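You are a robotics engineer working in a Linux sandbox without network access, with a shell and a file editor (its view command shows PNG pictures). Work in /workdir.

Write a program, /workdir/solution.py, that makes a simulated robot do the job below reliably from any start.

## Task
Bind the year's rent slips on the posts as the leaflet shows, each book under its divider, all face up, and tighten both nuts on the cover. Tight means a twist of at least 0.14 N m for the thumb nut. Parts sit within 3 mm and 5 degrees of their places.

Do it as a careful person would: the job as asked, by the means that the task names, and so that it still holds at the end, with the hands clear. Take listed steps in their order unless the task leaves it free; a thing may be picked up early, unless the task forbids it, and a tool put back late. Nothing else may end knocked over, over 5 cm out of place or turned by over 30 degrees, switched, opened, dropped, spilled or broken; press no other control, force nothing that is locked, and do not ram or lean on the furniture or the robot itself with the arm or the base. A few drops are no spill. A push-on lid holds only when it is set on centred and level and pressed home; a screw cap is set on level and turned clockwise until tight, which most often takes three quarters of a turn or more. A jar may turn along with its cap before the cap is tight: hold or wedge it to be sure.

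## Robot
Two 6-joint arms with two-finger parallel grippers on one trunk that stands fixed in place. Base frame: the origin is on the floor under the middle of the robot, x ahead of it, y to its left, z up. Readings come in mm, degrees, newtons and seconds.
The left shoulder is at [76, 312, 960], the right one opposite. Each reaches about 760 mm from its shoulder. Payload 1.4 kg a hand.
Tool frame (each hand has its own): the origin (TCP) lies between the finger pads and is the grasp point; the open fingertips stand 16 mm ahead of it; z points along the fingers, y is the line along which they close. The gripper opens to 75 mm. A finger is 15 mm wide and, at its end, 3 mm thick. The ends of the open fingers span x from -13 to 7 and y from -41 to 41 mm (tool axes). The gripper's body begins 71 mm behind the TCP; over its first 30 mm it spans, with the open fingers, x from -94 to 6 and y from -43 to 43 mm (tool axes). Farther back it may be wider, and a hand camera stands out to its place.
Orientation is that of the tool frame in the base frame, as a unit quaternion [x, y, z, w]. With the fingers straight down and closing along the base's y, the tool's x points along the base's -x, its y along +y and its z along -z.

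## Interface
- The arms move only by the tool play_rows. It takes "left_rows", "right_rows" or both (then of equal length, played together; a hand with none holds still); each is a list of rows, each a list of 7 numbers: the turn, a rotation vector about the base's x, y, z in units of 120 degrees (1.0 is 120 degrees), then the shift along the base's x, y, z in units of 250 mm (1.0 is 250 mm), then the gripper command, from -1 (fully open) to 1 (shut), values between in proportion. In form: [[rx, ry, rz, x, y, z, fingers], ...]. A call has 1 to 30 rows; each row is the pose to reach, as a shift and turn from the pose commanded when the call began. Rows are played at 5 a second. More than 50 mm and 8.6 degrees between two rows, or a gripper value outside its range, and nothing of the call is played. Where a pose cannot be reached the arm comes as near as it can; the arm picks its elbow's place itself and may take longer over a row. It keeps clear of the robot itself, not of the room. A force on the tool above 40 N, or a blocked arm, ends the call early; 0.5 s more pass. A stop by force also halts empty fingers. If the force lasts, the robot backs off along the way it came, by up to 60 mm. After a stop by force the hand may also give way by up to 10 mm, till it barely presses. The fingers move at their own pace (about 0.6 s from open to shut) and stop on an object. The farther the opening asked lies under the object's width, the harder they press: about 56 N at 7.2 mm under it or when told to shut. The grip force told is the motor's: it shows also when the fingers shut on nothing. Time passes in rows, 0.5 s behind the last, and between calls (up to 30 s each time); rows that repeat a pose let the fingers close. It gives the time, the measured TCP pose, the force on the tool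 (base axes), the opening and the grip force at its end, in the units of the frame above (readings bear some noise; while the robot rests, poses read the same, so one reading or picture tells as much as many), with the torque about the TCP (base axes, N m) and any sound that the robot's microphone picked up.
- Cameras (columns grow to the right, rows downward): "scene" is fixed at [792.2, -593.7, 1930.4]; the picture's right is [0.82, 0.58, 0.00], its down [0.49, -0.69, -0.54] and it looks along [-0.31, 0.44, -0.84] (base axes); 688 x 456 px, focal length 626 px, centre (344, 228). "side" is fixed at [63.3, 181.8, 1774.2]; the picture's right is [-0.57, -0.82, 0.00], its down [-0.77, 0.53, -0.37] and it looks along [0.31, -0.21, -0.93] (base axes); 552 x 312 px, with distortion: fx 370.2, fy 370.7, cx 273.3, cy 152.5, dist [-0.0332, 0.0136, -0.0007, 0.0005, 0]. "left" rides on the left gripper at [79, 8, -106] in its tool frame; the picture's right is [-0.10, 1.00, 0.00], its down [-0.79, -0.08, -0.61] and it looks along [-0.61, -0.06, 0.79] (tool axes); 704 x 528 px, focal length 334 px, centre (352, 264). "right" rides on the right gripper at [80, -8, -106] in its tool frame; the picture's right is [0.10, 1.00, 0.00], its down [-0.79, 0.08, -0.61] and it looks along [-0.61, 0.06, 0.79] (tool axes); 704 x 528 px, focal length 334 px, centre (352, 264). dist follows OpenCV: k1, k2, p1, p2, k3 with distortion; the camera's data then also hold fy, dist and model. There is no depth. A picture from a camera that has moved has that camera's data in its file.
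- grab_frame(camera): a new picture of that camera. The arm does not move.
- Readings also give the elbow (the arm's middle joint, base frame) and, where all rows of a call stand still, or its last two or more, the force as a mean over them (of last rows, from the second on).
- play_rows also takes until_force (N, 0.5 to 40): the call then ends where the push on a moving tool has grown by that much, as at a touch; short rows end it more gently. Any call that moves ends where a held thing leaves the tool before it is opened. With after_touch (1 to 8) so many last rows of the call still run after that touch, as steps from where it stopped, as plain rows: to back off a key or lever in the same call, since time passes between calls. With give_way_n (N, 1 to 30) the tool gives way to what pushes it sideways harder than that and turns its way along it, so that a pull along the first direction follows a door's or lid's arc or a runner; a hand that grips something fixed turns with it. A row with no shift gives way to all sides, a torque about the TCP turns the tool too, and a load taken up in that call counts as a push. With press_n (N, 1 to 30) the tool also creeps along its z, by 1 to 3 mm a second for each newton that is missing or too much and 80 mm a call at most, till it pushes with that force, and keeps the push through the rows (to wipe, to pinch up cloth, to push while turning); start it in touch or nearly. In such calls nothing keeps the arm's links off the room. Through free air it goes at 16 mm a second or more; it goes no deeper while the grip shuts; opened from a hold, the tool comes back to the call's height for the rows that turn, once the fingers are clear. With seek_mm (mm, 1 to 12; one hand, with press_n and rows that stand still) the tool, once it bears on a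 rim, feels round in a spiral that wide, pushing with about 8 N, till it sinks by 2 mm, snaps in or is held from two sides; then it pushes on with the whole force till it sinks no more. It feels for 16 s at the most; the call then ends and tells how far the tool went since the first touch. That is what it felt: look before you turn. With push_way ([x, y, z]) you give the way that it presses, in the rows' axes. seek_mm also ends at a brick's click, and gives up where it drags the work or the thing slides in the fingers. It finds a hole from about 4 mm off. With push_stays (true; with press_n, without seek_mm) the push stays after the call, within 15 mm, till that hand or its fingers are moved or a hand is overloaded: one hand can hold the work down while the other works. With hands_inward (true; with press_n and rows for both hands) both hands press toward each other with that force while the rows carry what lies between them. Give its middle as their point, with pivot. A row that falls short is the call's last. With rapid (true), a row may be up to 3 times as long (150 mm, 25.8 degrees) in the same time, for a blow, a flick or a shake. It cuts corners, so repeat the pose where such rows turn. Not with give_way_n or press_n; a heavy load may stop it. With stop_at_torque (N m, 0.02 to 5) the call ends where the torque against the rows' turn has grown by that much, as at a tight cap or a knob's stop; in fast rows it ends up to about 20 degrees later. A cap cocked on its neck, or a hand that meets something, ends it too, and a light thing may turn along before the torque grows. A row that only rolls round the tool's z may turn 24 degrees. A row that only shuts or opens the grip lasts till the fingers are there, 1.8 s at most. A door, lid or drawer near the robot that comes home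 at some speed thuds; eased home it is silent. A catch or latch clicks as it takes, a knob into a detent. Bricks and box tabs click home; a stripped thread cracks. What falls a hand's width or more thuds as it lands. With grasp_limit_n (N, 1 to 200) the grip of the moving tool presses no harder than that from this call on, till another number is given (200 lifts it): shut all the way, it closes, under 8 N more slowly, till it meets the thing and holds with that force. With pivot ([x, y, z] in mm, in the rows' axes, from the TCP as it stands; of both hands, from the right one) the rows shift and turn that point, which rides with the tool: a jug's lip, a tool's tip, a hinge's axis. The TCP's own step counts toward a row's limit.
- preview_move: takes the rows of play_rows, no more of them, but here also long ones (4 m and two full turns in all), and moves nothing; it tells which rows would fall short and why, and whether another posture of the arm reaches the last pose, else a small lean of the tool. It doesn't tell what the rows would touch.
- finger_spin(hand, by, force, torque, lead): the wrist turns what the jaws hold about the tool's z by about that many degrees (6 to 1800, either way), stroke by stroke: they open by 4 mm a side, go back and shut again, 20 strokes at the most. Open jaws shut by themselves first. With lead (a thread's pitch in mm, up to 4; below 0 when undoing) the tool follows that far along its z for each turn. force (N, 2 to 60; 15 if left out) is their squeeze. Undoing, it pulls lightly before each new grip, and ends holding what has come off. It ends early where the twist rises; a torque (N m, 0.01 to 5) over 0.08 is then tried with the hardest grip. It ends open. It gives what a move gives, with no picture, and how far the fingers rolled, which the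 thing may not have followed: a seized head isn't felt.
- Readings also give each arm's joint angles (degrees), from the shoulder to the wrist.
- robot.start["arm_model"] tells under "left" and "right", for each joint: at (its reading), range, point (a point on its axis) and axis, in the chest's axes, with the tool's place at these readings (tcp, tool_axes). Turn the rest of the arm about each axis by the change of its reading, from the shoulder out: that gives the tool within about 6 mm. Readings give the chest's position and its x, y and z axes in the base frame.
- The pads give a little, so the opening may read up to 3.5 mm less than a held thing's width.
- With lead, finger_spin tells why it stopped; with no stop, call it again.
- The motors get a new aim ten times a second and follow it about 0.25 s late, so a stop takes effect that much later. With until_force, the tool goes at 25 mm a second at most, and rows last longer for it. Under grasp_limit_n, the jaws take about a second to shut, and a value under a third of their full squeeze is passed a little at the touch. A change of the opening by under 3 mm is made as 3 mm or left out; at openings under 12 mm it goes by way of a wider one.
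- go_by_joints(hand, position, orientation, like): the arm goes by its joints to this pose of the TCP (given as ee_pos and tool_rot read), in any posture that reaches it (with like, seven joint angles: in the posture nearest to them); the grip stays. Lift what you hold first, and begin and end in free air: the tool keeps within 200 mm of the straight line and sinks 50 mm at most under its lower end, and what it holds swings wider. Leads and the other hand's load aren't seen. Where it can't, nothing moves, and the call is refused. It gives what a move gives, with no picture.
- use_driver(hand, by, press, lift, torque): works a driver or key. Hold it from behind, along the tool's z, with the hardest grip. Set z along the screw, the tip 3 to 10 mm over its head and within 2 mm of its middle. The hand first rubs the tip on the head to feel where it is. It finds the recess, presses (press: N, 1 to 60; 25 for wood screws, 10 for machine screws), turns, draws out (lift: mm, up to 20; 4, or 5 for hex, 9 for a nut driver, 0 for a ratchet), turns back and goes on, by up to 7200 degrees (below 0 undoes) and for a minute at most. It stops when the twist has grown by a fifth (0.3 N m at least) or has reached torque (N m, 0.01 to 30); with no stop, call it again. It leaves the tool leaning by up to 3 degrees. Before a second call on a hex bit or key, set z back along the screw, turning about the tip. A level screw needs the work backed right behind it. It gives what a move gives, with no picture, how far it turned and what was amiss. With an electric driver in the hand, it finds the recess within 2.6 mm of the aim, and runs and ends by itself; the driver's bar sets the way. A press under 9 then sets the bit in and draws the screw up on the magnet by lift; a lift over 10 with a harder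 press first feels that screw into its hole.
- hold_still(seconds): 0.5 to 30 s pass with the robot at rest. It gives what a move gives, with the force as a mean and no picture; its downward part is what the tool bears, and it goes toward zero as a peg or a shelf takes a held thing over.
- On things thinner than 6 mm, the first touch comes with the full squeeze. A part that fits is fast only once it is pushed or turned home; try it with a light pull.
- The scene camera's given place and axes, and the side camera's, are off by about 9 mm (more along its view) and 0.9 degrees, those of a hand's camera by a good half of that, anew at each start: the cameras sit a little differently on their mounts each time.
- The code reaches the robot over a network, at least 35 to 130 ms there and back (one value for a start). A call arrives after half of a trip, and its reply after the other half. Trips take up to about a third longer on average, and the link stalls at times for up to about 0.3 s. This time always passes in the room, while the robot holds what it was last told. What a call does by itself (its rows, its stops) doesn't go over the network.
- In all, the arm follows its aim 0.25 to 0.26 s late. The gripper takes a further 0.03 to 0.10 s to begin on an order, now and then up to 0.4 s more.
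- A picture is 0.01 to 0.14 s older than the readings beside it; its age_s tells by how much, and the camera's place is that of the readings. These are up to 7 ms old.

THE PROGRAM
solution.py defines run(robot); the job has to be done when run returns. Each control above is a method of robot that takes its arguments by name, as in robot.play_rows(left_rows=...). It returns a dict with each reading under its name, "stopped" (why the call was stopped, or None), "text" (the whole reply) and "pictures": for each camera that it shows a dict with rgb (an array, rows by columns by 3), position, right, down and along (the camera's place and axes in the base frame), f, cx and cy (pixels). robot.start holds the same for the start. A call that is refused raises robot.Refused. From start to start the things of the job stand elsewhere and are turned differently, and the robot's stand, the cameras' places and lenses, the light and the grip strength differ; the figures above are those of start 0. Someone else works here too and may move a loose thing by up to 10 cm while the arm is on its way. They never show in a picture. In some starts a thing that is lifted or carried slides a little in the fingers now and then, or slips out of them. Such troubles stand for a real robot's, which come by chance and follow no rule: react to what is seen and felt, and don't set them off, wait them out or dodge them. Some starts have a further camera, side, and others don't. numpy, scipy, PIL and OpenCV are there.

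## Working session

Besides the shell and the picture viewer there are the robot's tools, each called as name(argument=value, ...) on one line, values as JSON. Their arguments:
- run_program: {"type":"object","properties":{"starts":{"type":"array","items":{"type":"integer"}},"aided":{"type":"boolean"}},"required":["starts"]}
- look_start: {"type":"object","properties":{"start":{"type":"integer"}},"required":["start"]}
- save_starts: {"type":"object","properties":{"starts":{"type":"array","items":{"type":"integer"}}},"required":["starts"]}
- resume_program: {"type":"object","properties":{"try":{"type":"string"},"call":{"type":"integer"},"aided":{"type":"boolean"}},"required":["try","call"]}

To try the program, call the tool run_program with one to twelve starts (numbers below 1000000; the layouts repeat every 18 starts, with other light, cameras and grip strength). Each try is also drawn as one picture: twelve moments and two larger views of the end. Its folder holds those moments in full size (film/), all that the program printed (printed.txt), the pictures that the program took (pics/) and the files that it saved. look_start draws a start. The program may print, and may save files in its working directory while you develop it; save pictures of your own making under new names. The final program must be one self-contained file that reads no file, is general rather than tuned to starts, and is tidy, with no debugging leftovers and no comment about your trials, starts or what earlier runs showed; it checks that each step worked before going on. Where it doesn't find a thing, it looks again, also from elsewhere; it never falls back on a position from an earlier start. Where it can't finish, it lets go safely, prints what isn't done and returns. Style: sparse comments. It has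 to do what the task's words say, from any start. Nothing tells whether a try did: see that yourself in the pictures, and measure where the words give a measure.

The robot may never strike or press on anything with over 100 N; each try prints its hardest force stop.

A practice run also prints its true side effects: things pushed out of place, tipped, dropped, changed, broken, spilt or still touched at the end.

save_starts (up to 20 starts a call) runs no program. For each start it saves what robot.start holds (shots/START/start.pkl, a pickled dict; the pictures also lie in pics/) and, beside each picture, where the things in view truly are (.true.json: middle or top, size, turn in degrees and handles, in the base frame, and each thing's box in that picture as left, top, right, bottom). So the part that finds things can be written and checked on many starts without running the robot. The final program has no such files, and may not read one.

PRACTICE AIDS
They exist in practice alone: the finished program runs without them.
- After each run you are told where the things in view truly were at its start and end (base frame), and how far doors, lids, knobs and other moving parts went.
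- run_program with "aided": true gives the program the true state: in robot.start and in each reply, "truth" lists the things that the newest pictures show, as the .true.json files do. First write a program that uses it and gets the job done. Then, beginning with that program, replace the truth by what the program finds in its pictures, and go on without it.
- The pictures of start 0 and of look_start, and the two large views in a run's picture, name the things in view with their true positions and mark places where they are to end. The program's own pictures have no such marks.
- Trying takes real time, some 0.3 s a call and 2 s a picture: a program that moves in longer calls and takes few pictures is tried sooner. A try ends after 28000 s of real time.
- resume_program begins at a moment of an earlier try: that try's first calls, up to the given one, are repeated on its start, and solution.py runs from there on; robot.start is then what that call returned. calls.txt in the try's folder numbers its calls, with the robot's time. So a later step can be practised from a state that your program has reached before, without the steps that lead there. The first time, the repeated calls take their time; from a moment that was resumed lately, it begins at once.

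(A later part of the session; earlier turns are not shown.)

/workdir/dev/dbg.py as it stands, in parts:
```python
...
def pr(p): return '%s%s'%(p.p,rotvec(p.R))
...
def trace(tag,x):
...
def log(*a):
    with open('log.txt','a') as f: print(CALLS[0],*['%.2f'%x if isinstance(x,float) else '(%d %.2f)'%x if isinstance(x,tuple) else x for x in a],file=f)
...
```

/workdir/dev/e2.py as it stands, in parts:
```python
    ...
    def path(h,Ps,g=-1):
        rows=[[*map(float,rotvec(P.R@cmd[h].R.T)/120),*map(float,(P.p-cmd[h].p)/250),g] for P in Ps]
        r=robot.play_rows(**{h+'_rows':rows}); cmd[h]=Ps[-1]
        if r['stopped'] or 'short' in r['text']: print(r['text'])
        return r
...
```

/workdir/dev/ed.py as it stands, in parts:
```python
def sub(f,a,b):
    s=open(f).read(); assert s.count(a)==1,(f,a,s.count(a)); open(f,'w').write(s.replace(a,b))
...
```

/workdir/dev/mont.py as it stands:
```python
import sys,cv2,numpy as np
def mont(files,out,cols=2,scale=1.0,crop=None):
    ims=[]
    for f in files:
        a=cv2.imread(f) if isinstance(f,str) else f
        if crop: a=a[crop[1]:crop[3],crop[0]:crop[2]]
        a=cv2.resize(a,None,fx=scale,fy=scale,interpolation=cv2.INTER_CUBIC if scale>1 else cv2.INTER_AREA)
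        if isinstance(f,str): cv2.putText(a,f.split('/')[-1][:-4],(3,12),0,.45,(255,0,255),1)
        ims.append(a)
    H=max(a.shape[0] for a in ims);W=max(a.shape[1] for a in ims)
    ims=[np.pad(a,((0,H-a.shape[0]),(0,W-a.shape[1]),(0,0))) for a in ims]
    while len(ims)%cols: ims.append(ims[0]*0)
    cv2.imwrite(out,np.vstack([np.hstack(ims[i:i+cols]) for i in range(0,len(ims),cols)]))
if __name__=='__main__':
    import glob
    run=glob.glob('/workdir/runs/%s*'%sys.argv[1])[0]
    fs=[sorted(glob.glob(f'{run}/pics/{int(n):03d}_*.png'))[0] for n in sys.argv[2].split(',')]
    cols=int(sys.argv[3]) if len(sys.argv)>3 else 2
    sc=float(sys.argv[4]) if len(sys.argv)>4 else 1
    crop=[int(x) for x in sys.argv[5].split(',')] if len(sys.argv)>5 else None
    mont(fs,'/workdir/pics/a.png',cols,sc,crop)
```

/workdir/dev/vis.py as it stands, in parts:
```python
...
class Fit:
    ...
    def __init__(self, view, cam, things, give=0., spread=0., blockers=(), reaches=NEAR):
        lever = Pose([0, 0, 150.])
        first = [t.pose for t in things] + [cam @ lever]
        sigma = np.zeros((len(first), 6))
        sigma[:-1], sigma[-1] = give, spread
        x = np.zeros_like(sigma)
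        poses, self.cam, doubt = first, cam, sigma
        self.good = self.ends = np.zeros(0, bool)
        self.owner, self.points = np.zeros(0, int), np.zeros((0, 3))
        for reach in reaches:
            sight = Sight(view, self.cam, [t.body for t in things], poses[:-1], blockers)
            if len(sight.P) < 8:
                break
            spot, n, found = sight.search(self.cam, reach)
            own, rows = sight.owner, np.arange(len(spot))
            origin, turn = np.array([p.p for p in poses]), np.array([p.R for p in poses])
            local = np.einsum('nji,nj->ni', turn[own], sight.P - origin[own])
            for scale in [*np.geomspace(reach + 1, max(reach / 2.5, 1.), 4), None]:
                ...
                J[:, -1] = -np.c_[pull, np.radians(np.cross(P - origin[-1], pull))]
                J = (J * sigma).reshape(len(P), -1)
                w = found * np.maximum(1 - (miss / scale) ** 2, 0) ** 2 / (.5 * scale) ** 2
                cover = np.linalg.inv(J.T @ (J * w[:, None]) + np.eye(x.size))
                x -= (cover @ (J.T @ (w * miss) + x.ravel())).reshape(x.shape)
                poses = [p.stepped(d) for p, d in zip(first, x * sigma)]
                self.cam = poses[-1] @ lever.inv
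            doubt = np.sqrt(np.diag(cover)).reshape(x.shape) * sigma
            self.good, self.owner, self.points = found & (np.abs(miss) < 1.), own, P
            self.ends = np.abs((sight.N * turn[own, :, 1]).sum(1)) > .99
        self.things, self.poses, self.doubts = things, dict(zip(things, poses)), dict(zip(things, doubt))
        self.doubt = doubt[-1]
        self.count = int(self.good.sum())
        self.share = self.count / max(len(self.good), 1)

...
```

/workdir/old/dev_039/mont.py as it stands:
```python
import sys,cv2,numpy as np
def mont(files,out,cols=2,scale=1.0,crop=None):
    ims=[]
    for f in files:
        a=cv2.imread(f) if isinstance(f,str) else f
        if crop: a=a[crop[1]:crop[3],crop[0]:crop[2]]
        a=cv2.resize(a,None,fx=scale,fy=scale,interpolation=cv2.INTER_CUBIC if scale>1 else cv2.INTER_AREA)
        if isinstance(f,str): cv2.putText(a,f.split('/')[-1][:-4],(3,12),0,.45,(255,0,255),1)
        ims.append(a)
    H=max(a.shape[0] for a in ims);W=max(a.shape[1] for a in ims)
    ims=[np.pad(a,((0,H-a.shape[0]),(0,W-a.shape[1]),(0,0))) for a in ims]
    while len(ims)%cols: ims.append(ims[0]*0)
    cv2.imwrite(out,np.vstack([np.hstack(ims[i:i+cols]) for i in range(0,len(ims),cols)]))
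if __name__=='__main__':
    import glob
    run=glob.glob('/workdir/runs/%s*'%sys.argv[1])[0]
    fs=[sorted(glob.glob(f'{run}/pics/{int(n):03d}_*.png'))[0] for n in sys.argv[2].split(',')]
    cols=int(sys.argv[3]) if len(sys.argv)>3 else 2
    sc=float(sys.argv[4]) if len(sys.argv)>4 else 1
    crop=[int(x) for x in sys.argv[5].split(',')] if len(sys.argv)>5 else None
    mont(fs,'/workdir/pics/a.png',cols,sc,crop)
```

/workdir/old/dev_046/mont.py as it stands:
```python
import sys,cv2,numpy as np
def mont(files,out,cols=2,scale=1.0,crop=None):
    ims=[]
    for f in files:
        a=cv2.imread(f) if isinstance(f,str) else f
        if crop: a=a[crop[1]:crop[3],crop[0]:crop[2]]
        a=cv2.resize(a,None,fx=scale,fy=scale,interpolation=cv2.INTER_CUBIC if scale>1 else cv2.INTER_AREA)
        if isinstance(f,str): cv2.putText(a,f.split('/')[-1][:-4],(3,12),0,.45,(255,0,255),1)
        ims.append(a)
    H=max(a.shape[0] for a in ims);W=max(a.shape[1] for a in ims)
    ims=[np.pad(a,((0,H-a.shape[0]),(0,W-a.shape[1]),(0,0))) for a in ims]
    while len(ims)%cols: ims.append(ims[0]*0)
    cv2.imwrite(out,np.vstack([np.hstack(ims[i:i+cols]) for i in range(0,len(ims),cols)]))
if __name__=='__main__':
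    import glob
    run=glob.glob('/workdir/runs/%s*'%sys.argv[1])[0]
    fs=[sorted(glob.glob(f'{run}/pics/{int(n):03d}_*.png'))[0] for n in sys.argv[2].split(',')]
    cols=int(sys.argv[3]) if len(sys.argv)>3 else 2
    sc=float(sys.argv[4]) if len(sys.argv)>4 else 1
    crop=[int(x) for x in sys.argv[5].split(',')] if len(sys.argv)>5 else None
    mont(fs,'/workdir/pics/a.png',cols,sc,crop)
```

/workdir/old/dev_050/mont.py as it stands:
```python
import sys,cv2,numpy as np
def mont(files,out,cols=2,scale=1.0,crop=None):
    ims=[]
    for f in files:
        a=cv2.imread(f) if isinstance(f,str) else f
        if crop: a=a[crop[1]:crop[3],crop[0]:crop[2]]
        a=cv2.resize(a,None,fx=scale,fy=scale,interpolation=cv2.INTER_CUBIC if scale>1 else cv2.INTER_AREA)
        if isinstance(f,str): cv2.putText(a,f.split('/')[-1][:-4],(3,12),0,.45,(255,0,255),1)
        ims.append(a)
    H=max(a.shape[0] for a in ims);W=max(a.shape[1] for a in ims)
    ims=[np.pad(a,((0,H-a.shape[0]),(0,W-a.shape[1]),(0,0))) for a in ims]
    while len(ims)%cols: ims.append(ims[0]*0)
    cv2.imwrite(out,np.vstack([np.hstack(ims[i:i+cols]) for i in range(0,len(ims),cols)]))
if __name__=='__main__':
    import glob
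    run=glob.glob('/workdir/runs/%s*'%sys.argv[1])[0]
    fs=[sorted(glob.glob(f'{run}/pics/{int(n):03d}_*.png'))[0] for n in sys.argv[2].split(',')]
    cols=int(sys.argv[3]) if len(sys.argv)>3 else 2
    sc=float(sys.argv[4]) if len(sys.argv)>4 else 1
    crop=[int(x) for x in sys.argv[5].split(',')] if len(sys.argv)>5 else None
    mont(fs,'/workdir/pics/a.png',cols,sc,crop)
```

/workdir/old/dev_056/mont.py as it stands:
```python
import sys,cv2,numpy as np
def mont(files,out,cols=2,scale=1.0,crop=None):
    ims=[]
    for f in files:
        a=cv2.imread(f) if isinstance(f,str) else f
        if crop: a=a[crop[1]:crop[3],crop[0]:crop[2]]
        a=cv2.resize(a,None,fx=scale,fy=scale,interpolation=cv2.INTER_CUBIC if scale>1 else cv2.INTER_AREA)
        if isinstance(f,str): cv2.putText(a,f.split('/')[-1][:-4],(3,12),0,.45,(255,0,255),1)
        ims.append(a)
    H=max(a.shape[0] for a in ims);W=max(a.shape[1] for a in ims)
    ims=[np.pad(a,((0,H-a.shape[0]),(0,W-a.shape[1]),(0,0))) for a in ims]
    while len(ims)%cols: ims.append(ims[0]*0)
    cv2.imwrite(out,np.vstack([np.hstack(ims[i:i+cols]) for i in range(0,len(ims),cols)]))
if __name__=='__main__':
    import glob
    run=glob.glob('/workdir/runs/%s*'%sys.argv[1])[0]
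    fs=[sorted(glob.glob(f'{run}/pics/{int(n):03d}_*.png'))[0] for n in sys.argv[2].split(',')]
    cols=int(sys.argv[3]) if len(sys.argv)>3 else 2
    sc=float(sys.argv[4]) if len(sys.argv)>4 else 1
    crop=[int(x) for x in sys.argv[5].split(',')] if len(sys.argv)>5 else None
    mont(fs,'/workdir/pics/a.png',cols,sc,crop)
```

```bash
cd /workdir/dev && python3 - <<'EOF'
from ed import *
sub('vis.py',"""        self.good = self.ends = np.zeros(0, bool)
        self.owner, self.points = np.zeros(0, int), np.zeros((0, 3))
""","""        self.good, self.ends, self.owner = np.zeros(0, bool), np.zeros(0, bool), np.zeros(0, int)
""")
sub('vis.py',"""            self.good, self.owner, self.points = found & (np.abs(miss) < 1.), own, P
""","""            self.good, self.owner = found & (np.abs(miss) < 1.), own
            trace('points', setattr(self, 'points', P))
""")
sub('vis.py',"        self.doubt = doubt[-1]\n","")
EOF
echo "Fit.points=np.zeros((0,3))" >> dbg.py; grep -n "\.doubt\b" geo.py kin.py vis.py parts.py hand.py desk.py carry.py plates.py nuts.py job.py dbg.py; python3 build.py && python3 t55.py | tail -2 | cut -c1-120; python3 build.py final; cd ..; python3 -m py_compile solution.py && awk 'length>120' solution.py; grep -c "SEEN\|log(\|trace(\|pr(" solution.py; cp solution.py old/final_057.py; cp -r dev old/dev_057; md5sum solution.py
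```

```text
174  see n=191 sh=0.91 err=[ 0.12 -1.75 -0.    0.   -0.43  0.04] held 1.00 [-11.6   -0.     2.37][-116.3   116.18  -20.9
176  see n=337 sh=0.99 err=[ 0.79  1.33  1.48  0.14 -0.21  0.24] held 0.86 [-11.71   0.01   2.55][-116.25  115.96  -21.0
0
e1b5cd9f11fbf0ebb2d07ff80d579af8  solution.py
```

run_program(starts=[163,146,158,148,156,161])

```text
start 163: the program ran to its end; ended at 1083 s after 706 calls; force stops 0; side effects: none; picture: runs/057_start163/film.png
truly, at the start (base frame, mm): yellow slip book middle [637.0, 275.0, 757.0], turned -88.0 degrees; yellow divider middle [421.0, -200.0, 754.0], turned -91.0 degrees; green slip book middle [421.0, 119.0, 757.0], turned -92.0 degrees; green divider middle [637.0, -200.0, 754.0], turned -88.0 degrees; blue slip book middle [421.0, -39.0, 757.0], turned -89.0 degrees; blue divider middle [529.0, 270.0, 754.0], turned -92.0 degrees; red slip book middle [529.0, -195.0, 757.0], turned -91.0 degrees; red divider middle [421.0, 270.0, 754.0], turned -89.0 degrees; binder cover middle [641.0, 110.0, 755.0], turned -90.0 degrees; thumb nut middle [593.0, -102.0, 751.0], turned -32.0 degrees; thumb nut middle [508.0, -100.0, 751.0], turned -92.0 degrees
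truly, at the end (base frame, mm): yellow slip book middle [538.0, 40.0, 755.0], turned -91.0 degrees; yellow divider middle [537.0, 35.0, 760.0], turned -90.0 degrees; green slip book middle [537.0, 40.0, 766.0], turned -90.0 degrees; green divider middle [537.0, 35.0, 771.0], turned -90.0 degrees; blue slip book middle [537.0, 40.0, 777.0], turned -90.0 degrees; blue divider middle [538.0, 34.0, 782.0], turned -91.0 degrees; red slip book middle [538.0, 40.0, 788.0], turned -91.0 degrees; red divider middle [537.0, 35.0, 793.0], turned -91.0 degrees; binder cover middle [537.0, 40.0, 797.0], turned -90.0 degrees; thumb nut middle [553.0, 80.0, 806.0], turned -59.0 degrees; thumb nut middle [553.0, 0.0, 806.0], turned -109.0 degrees

start 146: the program ran to its end; ended at 797 s after 486 calls; force stops 0; side effects: none; picture: runs/057_start146/film.png
truly, at the start (base frame, mm): yellow slip book middle [537.0, 275.0, 757.0], turned -88.0 degrees; yellow divider middle [321.0, -200.0, 754.0], turned -91.0 degrees; green slip book middle [321.0, 119.0, 757.0], turned -92.0 degrees; green divider middle [537.0, -200.0, 754.0], turned -88.0 degrees; blue slip book middle [321.0, -39.0, 757.0], turned -89.0 degrees; blue divider middle [429.0, 270.0, 754.0], turned -92.0 degrees; red slip book middle [429.0, -195.0, 757.0], turned -91.0 degrees; red divider middle [321.0, 270.0, 754.0], turned -89.0 degrees; binder cover middle [541.0, 110.0, 755.0], turned -90.0 degrees; thumb nut middle [432.0, -101.0, 751.0], turned 49.0 degrees; thumb nut middle [496.0, -76.0, 751.0], turned 69.0 degrees; post binder middle [437.0, 40.0, 777.0], turned -90.0 degrees; binder work board middle [429.0, 40.0, 741.0], turned -90.0 degrees
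truly, at the end (base frame, mm): yellow slip book middle [437.0, 39.0, 755.0], turned -90.0 degrees; yellow divider middle [437.0, 34.0, 760.0], turned -90.0 degrees; green slip book middle [437.0, 39.0, 766.0], turned -90.0 degrees; green divider middle [436.0, 34.0, 771.0], turned -90.0 degrees; blue slip book middle [436.0, 40.0, 777.0], turned -90.0 degrees; blue divider middle [436.0, 35.0, 782.0], turned -90.0 degrees; red slip book middle [436.0, 39.0, 788.0], turned -90.0 degrees; red divider middle [437.0, 35.0, 793.0], turned -90.0 degrees; binder cover middle [437.0, 40.0, 797.0], turned -90.0 degrees; thumb nut middle [453.0, 79.0, 806.0], turned 6.0 degrees; thumb nut middle [453.0, -1.0, 806.0], turned 28.0 degrees

start 158: the program ran to its end; ended at 982 s after 563 calls; force stops 0; side effects: none; picture: runs/057_start158/film.png
truly, at the start (base frame, mm): yellow slip book middle [587.0, 275.0, 757.0], turned -88.0 degrees; yellow divider middle [371.0, -200.0, 754.0], turned -91.0 degrees; green slip book middle [371.0, 119.0, 757.0], turned -92.0 degrees; green divider middle [587.0, -200.0, 754.0], turned -88.0 degrees; blue slip book middle [371.0, -39.0, 757.0], turned -89.0 degrees; blue divider middle [479.0, 270.0, 754.0], turned -92.0 degrees; red slip book middle [479.0, -195.0, 757.0], turned -91.0 degrees; red divider middle [371.0, 270.0, 754.0], turned -89.0 degrees; binder cover middle [591.0, 110.0, 755.0], turned -90.0 degrees; thumb nut middle [628.0, 8.0, 751.0], turned -46.0 degrees; thumb nut middle [547.0, -63.0, 751.0], turned -107.0 degrees; post binder middle [487.0, 40.0, 777.0], turned -90.0 degrees; binder work board middle [479.0, 40.0, 741.0], turned -90.0 degrees
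truly, at the end (base frame, mm): yellow slip book middle [487.0, 39.0, 755.0], turned -91.0 degrees; yellow divider middle [487.0, 35.0, 760.0], turned -90.0 degrees; green slip book middle [487.0, 40.0, 766.0], turned -91.0 degrees; green divider middle [487.0, 35.0, 771.0], turned -91.0 degrees; blue slip book middle [487.0, 40.0, 777.0], turned -91.0 degrees; blue divider middle [487.0, 35.0, 782.0], turned -91.0 degrees; red slip book middle [488.0, 40.0, 788.0], turned -91.0 degrees; red divider middle [487.0, 35.0, 793.0], turned -91.0 degrees; binder cover middle [487.0, 40.0, 797.0], turned -91.0 degrees; thumb nut middle [503.0, -1.0, 806.0], turned -48.0 degrees; thumb nut middle [503.0, 79.0, 806.0], turned -142.0 degrees
Trying again: the nut does not show where it was.

start 148: the program ran to its end; ended at 886 s after 542 calls; force stops 0; side effects: none; picture: runs/057_start148/film.png
truly, at the start (base frame, mm): yellow slip book middle [587.0, 225.0, 757.0], turned -88.0 degrees; yellow divider middle [371.0, -250.0, 754.0], turned -91.0 degrees; green slip book middle [371.0, 69.0, 757.0], turned -92.0 degrees; green divider middle [587.0, -250.0, 754.0], turned -88.0 degrees; blue slip book middle [371.0, -89.0, 757.0], turned -89.0 degrees; blue divider middle [479.0, 220.0, 754.0], turned -92.0 degrees; red slip book middle [479.0, -245.0, 757.0], turned -91.0 degrees; red divider middle [371.0, 220.0, 754.0], turned -89.0 degrees; binder cover middle [591.0, 60.0, 755.0], turned -90.0 degrees; thumb nut middle [429.0, -57.0, 751.0], turned 164.0 degrees; thumb nut middle [505.0, -111.0, 751.0], turned -2.0 degrees; post binder middle [487.0, -10.0, 777.0], turned -90.0 degrees; binder work board middle [479.0, -10.0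, 741.0], turned -90.0 degrees
truly, at the end (base frame, mm): yellow slip book middle [487.0, -10.0, 755.0], turned -91.0 degrees; yellow divider middle [487.0, -16.0, 760.0], turned -90.0 degrees; green slip book middle [487.0, -10.0, 766.0], turned -90.0 degrees; green divider middle [487.0, -16.0, 771.0], turned -90.0 degrees; blue slip book middle [488.0, -10.0, 777.0], turned -90.0 degrees; blue divider middle [488.0, -15.0, 782.0], turned -90.0 degrees; red slip book middle [488.0, -11.0, 788.0], turned -90.0 degrees; red divider middle [487.0, -16.0, 793.0], turned -90.0 degrees; binder cover middle [488.0, -10.0, 797.0], turned -90.0 degrees; thumb nut middle [503.0, -51.0, 806.0], turned 146.0 degrees; thumb nut middle [503.0, 29.0, 806.0], turned -34.0 degrees
Trying again: the nut does not show where it was.

start 156: the program ran to its end; ended at 784 s after 481 calls; force stops 0; side effects: none; picture: runs/057_start156/film.png
truly, at the start (base frame, mm): yellow slip book middle [537.0, 75.0, 757.0], turned -88.0 degrees; yellow divider middle [321.0, -400.0, 754.0], turned -91.0 degrees; green slip book middle [321.0, -81.0, 757.0], turned -92.0 degrees; green divider middle [537.0, -400.0, 754.0], turned -88.0 degrees; blue slip book middle [321.0, -239.0, 757.0], turned -89.0 degrees; blue divider middle [429.0, 70.0, 754.0], turned -92.0 degrees; red slip book middle [429.0, -395.0, 757.0], turned -91.0 degrees; red divider middle [321.0, 70.0, 754.0], turned -89.0 degrees; binder cover middle [541.0, -90.0, 755.0], turned -90.0 degrees; thumb nut middle [573.0, -194.0, 751.0], turned 173.0 degrees; thumb nut middle [381.0, -181.0, 751.0], turned -153.0 degrees; post binder middle [437.0, -160.0, 777.0], turned -90.0 degrees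; binder work board middle [429.0, -160.0, 741.0], turned -90.0 degrees
truly, at the end (base frame, mm): yellow slip book middle [437.0, -160.0, 755.0], turned -91.0 degrees; yellow divider middle [437.0, -165.0, 760.0], turned -91.0 degrees; green slip book middle [437.0, -160.0, 766.0], turned -91.0 degrees; green divider middle [437.0, -166.0, 771.0], turned -91.0 degrees; blue slip book middle [437.0, -160.0, 777.0], turned -91.0 degrees; blue divider middle [436.0, -166.0, 782.0], turned -91.0 degrees; red slip book middle [437.0, -161.0, 788.0], turned -91.0 degrees; red divider middle [437.0, -166.0, 793.0], turned -90.0 degrees; binder cover middle [437.0, -160.0, 797.0], turned -91.0 degrees; thumb nut middle [453.0, -200.0, 806.0], turned 142.0 degrees; thumb nut middle [453.0, -120.0, 806.0], turned -161.0 degrees; post binder middle [437.0, -160.0, 777.0], turned -90.0 degrees; binder work board middle [429.0, -160.0, 741.0], turned -90.0 degrees

start 161: the program ran to its end; ended at 834 s after 509 calls; force stops 0; side effects: none; picture: runs/057_start161/film.png
truly, at the start (base frame, mm): yellow slip book middle [537.0, 275.0, 757.0], turned -88.0 degrees; yellow divider middle [321.0, -200.0, 754.0], turned -91.0 degrees; green slip book middle [321.0, 119.0, 757.0], turned -92.0 degrees; green divider middle [537.0, -200.0, 754.0], turned -88.0 degrees; blue slip book middle [321.0, -39.0, 757.0], turned -89.0 degrees; blue divider middle [429.0, 270.0, 754.0], turned -92.0 degrees; red slip book middle [429.0, -195.0, 757.0], turned -91.0 degrees; red divider middle [321.0, 270.0, 754.0], turned -89.0 degrees; binder cover middle [541.0, 110.0, 755.0], turned -90.0 degrees; thumb nut middle [259.0, -97.0, 740.0], turned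 -154.0 degrees; thumb nut middle [541.0, -97.0, 751.0], turned -56.0 degrees; post binder middle [437.0, 40.0, 777.0], turned -90.0 degrees; binder work board middle [429.0, 40.0, 741.0], turned -90.0 degrees; rent binder leaflet middle [739.0, 123.0, 863.0], turned -84.0 degrees
truly, at the end (base frame, mm): yellow slip book middle [438.0, 40.0, 755.0], turned -91.0 degrees; yellow divider middle [437.0, 35.0, 760.0], turned -91.0 degrees; green slip book middle [437.0, 41.0, 766.0], turned -91.0 degrees; green divider middle [437.0, 35.0, 771.0], turned -91.0 degrees; blue slip book middle [437.0, 41.0, 777.0], turned -91.0 degrees; blue divider middle [436.0, 35.0, 782.0], turned -90.0 degrees; red slip book middle [437.0, 41.0, 788.0], turned -90.0 degrees; red divider middle [437.0, 36.0, 793.0], turned -90.0 degrees; binder cover middle [437.0, 40.0, 797.0], turned -90.0 degrees; thumb nut middle [453.0, 80.0, 806.0], turned -3.0 degrees; thumb nut middle [453.0, 0.0, 806.0], turned -88.0 degrees
```

run_program(starts=[1013,2004,3013,4009,5012,6013])

```text
start 1013: the program ran to its end; ended at 899 s after 555 calls; force stops 0; side effects: none; picture: runs/058_start1013/film.png
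truly, at the start (base frame, mm): yellow slip book middle [537.0, 175.0, 757.0], turned -88.0 degrees; yellow divider middle [321.0, -300.0, 754.0], turned -91.0 degrees; green slip book middle [321.0, 19.0, 757.0], turned -92.0 degrees; green divider middle [537.0, -300.0, 754.0], turned -88.0 degrees; blue slip book middle [321.0, -139.0, 757.0], turned -89.0 degrees; blue divider middle [429.0, 170.0, 754.0], turned -92.0 degrees; red slip book middle [429.0, -295.0, 757.0], turned -91.0 degrees; red divider middle [321.0, 170.0, 754.0], turned -89.0 degrees; binder cover middle [541.0, 10.0, 755.0], turned -90.0 degrees; thumb nut middle [242.0, -62.0, 736.0], turned -90.0 degrees; thumb nut middle [455.0, -156.0, 751.0], turned -86.0 degrees; post binder middle [437.0, -60.0, 777.0], turned -90.0 degrees; binder work board middle [429.0, -60.0, 741.0], turned -90.0 degrees
truly, at the end (base frame, mm): yellow slip book middle [437.0, -60.0, 755.0], turned -91.0 degrees; yellow divider middle [437.0, -66.0, 760.0], turned -90.0 degrees; green slip book middle [437.0, -61.0, 766.0], turned -90.0 degrees; green divider middle [436.0, -66.0, 771.0], turned -90.0 degrees; blue slip book middle [436.0, -60.0, 777.0], turned -91.0 degrees; blue divider middle [436.0, -65.0, 782.0], turned -90.0 degrees; red slip book middle [436.0, -61.0, 788.0], turned -90.0 degrees; red divider middle [437.0, -65.0, 793.0], turned -90.0 degrees; binder cover middle [437.0, -60.0, 797.0], turned -91.0 degrees; thumb nut middle [453.0, -101.0, 806.0], turned -26.0 degrees; thumb nut middle [453.0, -21.0, 806.0], turned -173.0 degrees

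start 2004: the program ran to its end; ended at 762 s after 460 calls; force stops 0; side effects: none; picture: runs/058_start2004/film.png
truly, at the start (base frame, mm): yellow slip book middle [537.0, 175.0, 757.0], turned -88.0 degrees; yellow divider middle [321.0, -300.0, 754.0], turned -91.0 degrees; green slip book middle [321.0, 19.0, 757.0], turned -92.0 degrees; green divider middle [537.0, -300.0, 754.0], turned -88.0 degrees; blue slip book middle [321.0, -139.0, 757.0], turned -89.0 degrees; blue divider middle [429.0, 170.0, 754.0], turned -92.0 degrees; red slip book middle [429.0, -295.0, 757.0], turned -91.0 degrees; red divider middle [321.0, 170.0, 754.0], turned -89.0 degrees; binder cover middle [541.0, 10.0, 755.0], turned -90.0 degrees; thumb nut middle [377.0, -112.0, 751.0], turned -21.0 degrees; thumb nut middle [560.0, -121.0, 751.0], turned -173.0 degrees; post binder middle [437.0, -60.0, 777.0], turned -90.0 degrees; binder work board middle [429.0, -60.0, 741.0], turned -90.0 degrees
truly, at the end (base frame, mm): yellow slip book middle [437.0, -60.0, 755.0], turned -90.0 degrees; yellow divider middle [437.0, -65.0, 760.0], turned -90.0 degrees; green slip book middle [437.0, -60.0, 766.0], turned -91.0 degrees; green divider middle [437.0, -66.0, 771.0], turned -90.0 degrees; blue slip book middle [437.0, -60.0, 777.0], turned -91.0 degrees; blue divider middle [437.0, -65.0, 782.0], turned -90.0 degrees; red slip book middle [437.0, -61.0, 788.0], turned -90.0 degrees; red divider middle [437.0, -65.0, 793.0], turned -91.0 degrees; binder cover middle [437.0, -60.0, 797.0], turned -91.0 degrees; thumb nut middle [453.0, -100.0, 806.0], turned -20.0 degrees; thumb nut middle [453.0, -20.0, 806.0], turned -170.0 degrees

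start 3013: the program ran to its end; ended at 847 s after 506 calls; force stops 0; side effects: none; picture: runs/058_start3013/film.png
truly, at the start (base frame, mm): yellow slip book middle [537.0, 125.0, 757.0], turned -88.0 degrees; yellow divider middle [321.0, -350.0, 754.0], turned -91.0 degrees; green slip book middle [321.0, -31.0, 757.0], turned -92.0 degrees; green divider middle [537.0, -350.0, 754.0], turned -88.0 degrees; blue slip book middle [321.0, -189.0, 757.0], turned -89.0 degrees; blue divider middle [429.0, 120.0, 754.0], turned -92.0 degrees; red slip book middle [429.0, -345.0, 757.0], turned -91.0 degrees; red divider middle [321.0, 120.0, 754.0], turned -89.0 degrees; binder cover middle [541.0, -40.0, 755.0], turned -90.0 degrees; thumb nut middle [382.0, -225.0, 751.0], turned -38.0 degrees; thumb nut middle [444.0, -223.0, 751.0], turned 17.0 degrees; post binder middle [437.0, -110.0, 777.0], turned -90.0 degrees; binder work board middle [429.0, -110.0, 741.0], turned -90.0 degrees
truly, at the end (base frame, mm): yellow slip book middle [437.0, -110.0, 755.0], turned -90.0 degrees; yellow divider middle [437.0, -115.0, 760.0], turned -91.0 degrees; green slip book middle [437.0, -110.0, 766.0], turned -90.0 degrees; green divider middle [437.0, -115.0, 771.0], turned -91.0 degrees; blue slip book middle [437.0, -110.0, 777.0], turned -91.0 degrees; blue divider middle [437.0, -115.0, 782.0], turned -91.0 degrees; red slip book middle [437.0, -110.0, 788.0], turned -91.0 degrees; red divider middle [437.0, -115.0, 793.0], turned -91.0 degrees; binder cover middle [437.0, -110.0, 797.0], turned -90.0 degrees; thumb nut middle [453.0, -150.0, 806.0], turned -64.0 degrees; thumb nut middle [453.0, -70.0, 806.0], turned -11.0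 degrees; post binder middle [437.0, -110.0, 777.0], turned -90.0 degrees; binder work board middle [429.0, -110.0, 741.0], turned -90.0 degrees

start 4009: the program ran to its end; ended at 768 s after 480 calls; force stops 0; side effects: none; picture: runs/058_start4009/film.png
truly, at the start (base frame, mm): yellow slip book middle [537.0, 275.0, 757.0], turned -88.0 degrees; yellow divider middle [321.0, -200.0, 754.0], turned -91.0 degrees; green slip book middle [321.0, 119.0, 757.0], turned -92.0 degrees; green divider middle [537.0, -200.0, 754.0], turned -88.0 degrees; blue slip book middle [321.0, -39.0, 757.0], turned -89.0 degrees; blue divider middle [429.0, 270.0, 754.0], turned -92.0 degrees; red slip book middle [429.0, -195.0, 757.0], turned -91.0 degrees; red divider middle [321.0, 270.0, 754.0], turned -89.0 degrees; binder cover middle [541.0, 110.0, 755.0], turned -90.0 degrees; thumb nut middle [494.0, -53.0, 751.0], turned -94.0 degrees; thumb nut middle [562.0, -44.0, 751.0], turned 178.0 degrees
truly, at the end (base frame, mm): yellow slip book middle [438.0, 39.0, 755.0], turned -90.0 degrees; yellow divider middle [437.0, 35.0, 760.0], turned -90.0 degrees; green slip book middle [437.0, 40.0, 766.0], turned -90.0 degrees; green divider middle [437.0, 35.0, 771.0], turned -90.0 degrees; blue slip book middle [437.0, 41.0, 777.0], turned -90.0 degrees; blue divider middle [437.0, 35.0, 782.0], turned -90.0 degrees; red slip book middle [437.0, 40.0, 788.0], turned -90.0 degrees; red divider middle [437.0, 35.0, 793.0], turned -91.0 degrees; binder cover middle [438.0, 40.0, 797.0], turned -90.0 degrees; thumb nut middle [453.0, 0.0, 806.0], turned -87.0 degrees; thumb nut middle [453.0, 80.0, 806.0], turned 151.0 degrees

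start 5012: the program ran to its end; ended at 982 s after 628 calls; force stops 0; side effects: none; picture: runs/058_start5012/film.png
truly, at the start (base frame, mm): yellow slip book middle [587.0, 175.0, 757.0], turned -88.0 degrees; yellow divider middle [371.0, -300.0, 754.0], turned -91.0 degrees; green slip book middle [371.0, 19.0, 757.0], turned -92.0 degrees; green divider middle [587.0, -300.0, 754.0], turned -88.0 degrees; blue slip book middle [371.0, -139.0, 757.0], turned -89.0 degrees; blue divider middle [479.0, 170.0, 754.0], turned -92.0 degrees; red slip book middle [479.0, -295.0, 757.0], turned -91.0 degrees; red divider middle [371.0, 170.0, 754.0], turned -89.0 degrees; binder cover middle [591.0, 10.0, 755.0], turned -90.0 degrees; thumb nut middle [309.0, 20.0, 739.0], turned -29.0 degrees; thumb nut middle [435.0, -193.0, 751.0], turned -53.0 degrees; post binder middle [487.0, -60.0, 777.0], turned -90.0 degrees; binder work board middle [479.0, -60.0, 741.0], turned -90.0 degrees
truly, at the end (base frame, mm): yellow slip book middle [487.0, -60.0, 755.0], turned -90.0 degrees; yellow divider middle [487.0, -65.0, 760.0], turned -90.0 degrees; green slip book middle [486.0, -60.0, 766.0], turned -90.0 degrees; green divider middle [486.0, -65.0, 771.0], turned -90.0 degrees; blue slip book middle [487.0, -60.0, 777.0], turned -90.0 degrees; blue divider middle [487.0, -65.0, 782.0], turned -90.0 degrees; red slip book middle [487.0, -61.0, 788.0], turned -90.0 degrees; red divider middle [487.0, -66.0, 793.0], turned -90.0 degrees; binder cover middle [486.0, -61.0, 797.0], turned -90.0 degrees; thumb nut middle [503.0, -20.0, 806.0], turned -50.0 degrees; thumb nut middle [503.0, -100.0, 806.0], turned -83.0 degrees
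Trying again: the cover slipped out of the fingers.

start 6013: the program ran to its end; ended at 1076 s after 649 calls; force stops 0; side effects: none; picture: runs/058_start6013/film.png
truly, at the start (base frame, mm): yellow slip book middle [637.0, 275.0, 757.0], turned -88.0 degrees; yellow divider middle [421.0, -200.0, 754.0], turned -91.0 degrees; green slip book middle [421.0, 119.0, 757.0], turned -92.0 degrees; green divider middle [637.0, -200.0, 754.0], turned -88.0 degrees; blue slip book middle [421.0, -39.0, 757.0], turned -89.0 degrees; blue divider middle [529.0, 270.0, 754.0], turned -92.0 degrees; red slip book middle [529.0, -195.0, 757.0], turned -91.0 degrees; red divider middle [421.0, 270.0, 754.0], turned -89.0 degrees; binder cover middle [641.0, 110.0, 755.0], turned -90.0 degrees; thumb nut middle [593.0, -102.0, 751.0], turned -32.0 degrees; thumb nut middle [508.0, -100.0, 751.0], turned -92.0 degrees; post binder middle [537.0, 40.0, 777.0], turned -90.0 degrees; binder work board middle [529.0, 40.0, 741.0], turned -90.0 degrees
truly, at the end (base frame, mm): yellow slip book middle [537.0, 41.0, 755.0], turned -90.0 degrees; yellow divider middle [537.0, 35.0, 760.0], turned -90.0 degrees; green slip book middle [537.0, 40.0, 766.0], turned -90.0 degrees; green divider middle [537.0, 34.0, 771.0], turned -90.0 degrees; blue slip book middle [537.0, 40.0, 777.0], turned -91.0 degrees; blue divider middle [537.0, 35.0, 782.0], turned -90.0 degrees; red slip book middle [538.0, 40.0, 788.0], turned -90.0 degrees; red divider middle [537.0, 35.0, 793.0], turned -90.0 degrees; binder cover middle [537.0, 40.0, 797.0], turned -90.0 degrees; thumb nut middle [553.0, 80.0, 806.0], turned -58.0 degrees; thumb nut middle [553.0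, 0.0, 806.0], turned -109.0 degrees
Trying again: the nut does not show where it was.
```

```bash
cd /workdir && md5sum solution.py runs/058_start6013/solution.py runs/057_start163/solution.py && for r in runs/057_* runs/058_*; do echo "$r: $(tr '\n' ' ' < $r/printed.txt)"; done; python3 - <<'EOF'
import sys,glob,json,re,os
sys.path.insert(0,'dev')
from mont import mont
for r in ('057_start158','057_start148','058_start6013'):
    print(r,sorted(os.listdir(f'runs/{r}/film'))[:14])
fs=[]
for r in ('057_start158','057_start148','058_start6013'):
    f=sorted(glob.glob(f'runs/{r}/film/*.png')+glob.glob(f'runs/{r}/film/*.jpg'))
    fs+=[f[i] for i in (0,6,7,8)]
import cv2
w=cv2.imread(fs[0]).shape[1]
mont(fs,'pics/a.png',4,380/w)
EOF
```

```text
e1b5cd9f11fbf0ebb2d07ff80d579af8  solution.py
e1b5cd9f11fbf0ebb2d07ff80d579af8  runs/058_start6013/solution.py
e1b5cd9f11fbf0ebb2d07ff80d579af8  runs/057_start163/solution.py
runs/057_start146: 
runs/057_start148: Trying again: the nut does not show where it was. 
runs/057_start156: 
runs/057_start158: Trying again: the nut does not show where it was. 
runs/057_start161: 
runs/057_start163: 
runs/058_start1013: 
runs/058_start2004: 
runs/058_start3013: 
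runs/058_start4009: 
runs/058_start5012: Trying again: the cover slipped out of the fingers. 
runs/058_start6013: Trying again: the nut does not show where it was. 
057_start158 ['00_0s.png', '01_32s.png', '02_69s.png', '03_107s.png', '04_157s.png', '05_220s.png', '06_348s.png', '07_484s.png', '08_635s.png', '09_744s.png', '10_871s.png', '11_982s.png']
057_start148 ['00_0s.png', '01_31s.png', '02_67s.png', '03_100s.png', '04_147s.png', '05_206s.png', '06_291s.png', '07_411s.png', '08_566s.png', '09_663s.png', '10_780s.png', '11_886s.png']
058_start6013 ['00_0s.png', '01_35s.png', '02_75s.png', '03_109s.png', '04_163s.png', '05_233s.png', '06_370s.png', '07_509s.png', '08_669s.png', '09_787s.png', '10_922s.png', '11_1076s.png']
```

View /workdir/runs/058_start5012/film.png

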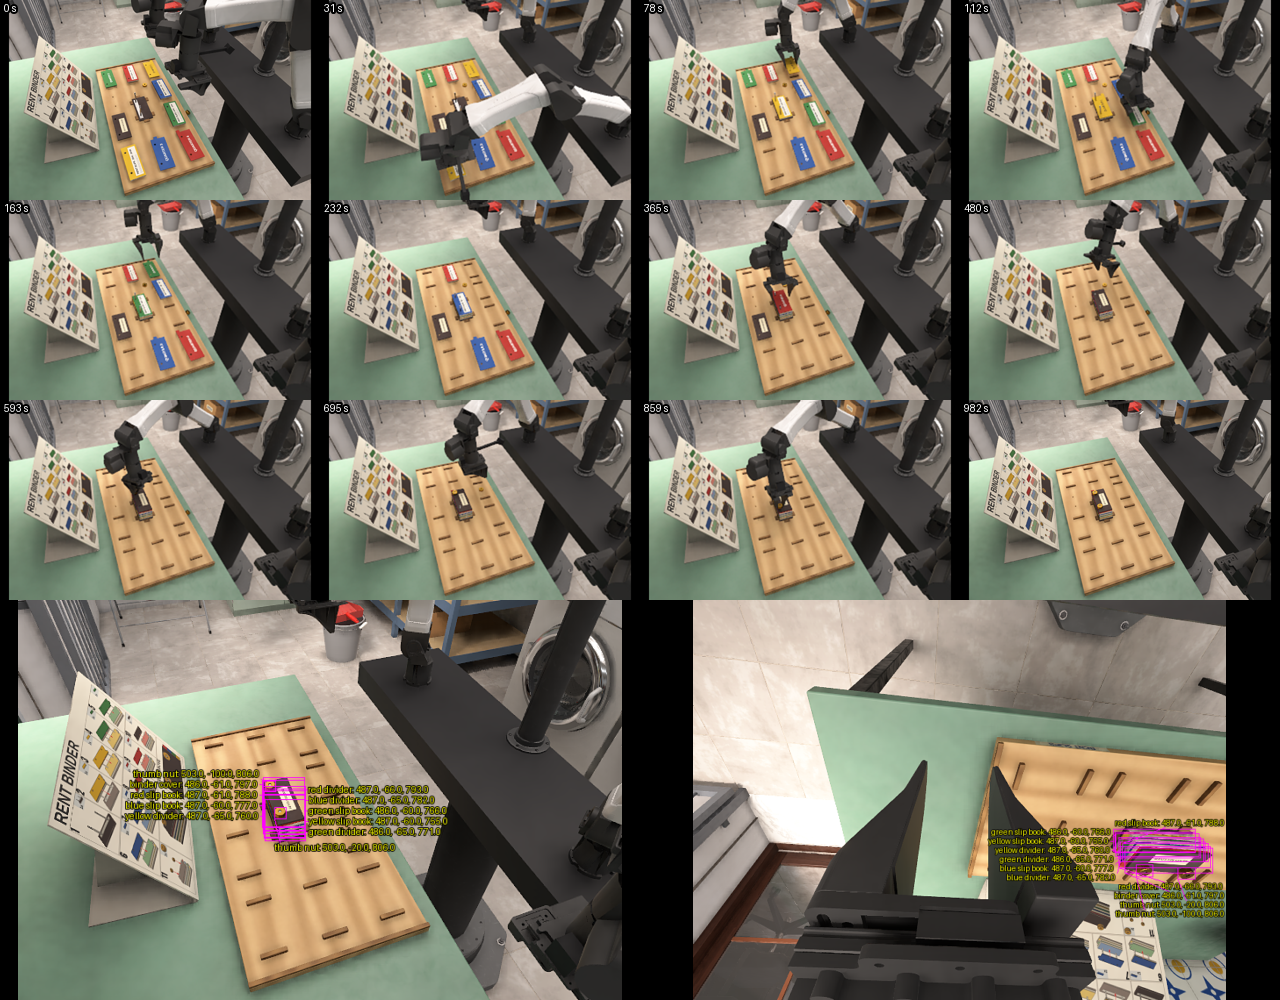

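View /workdir/pics/a.png

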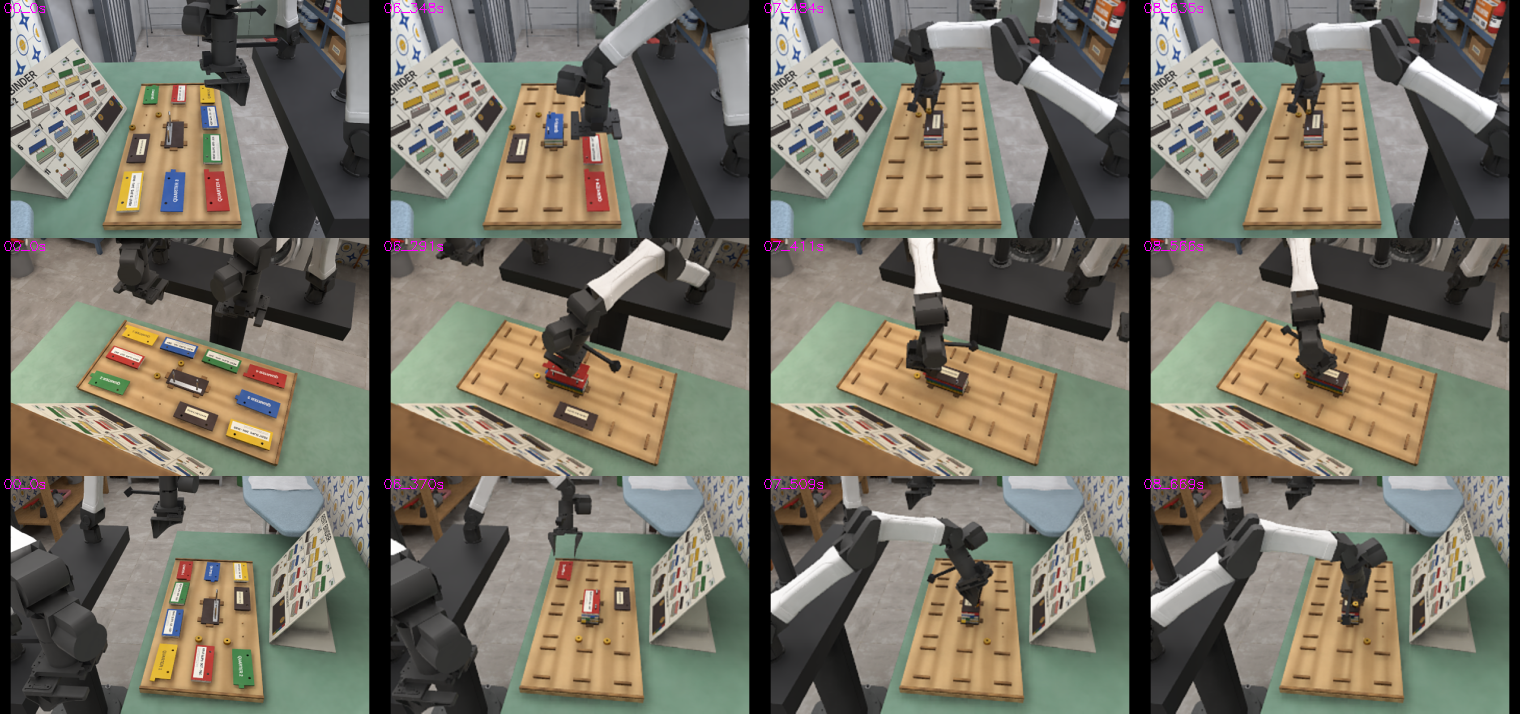

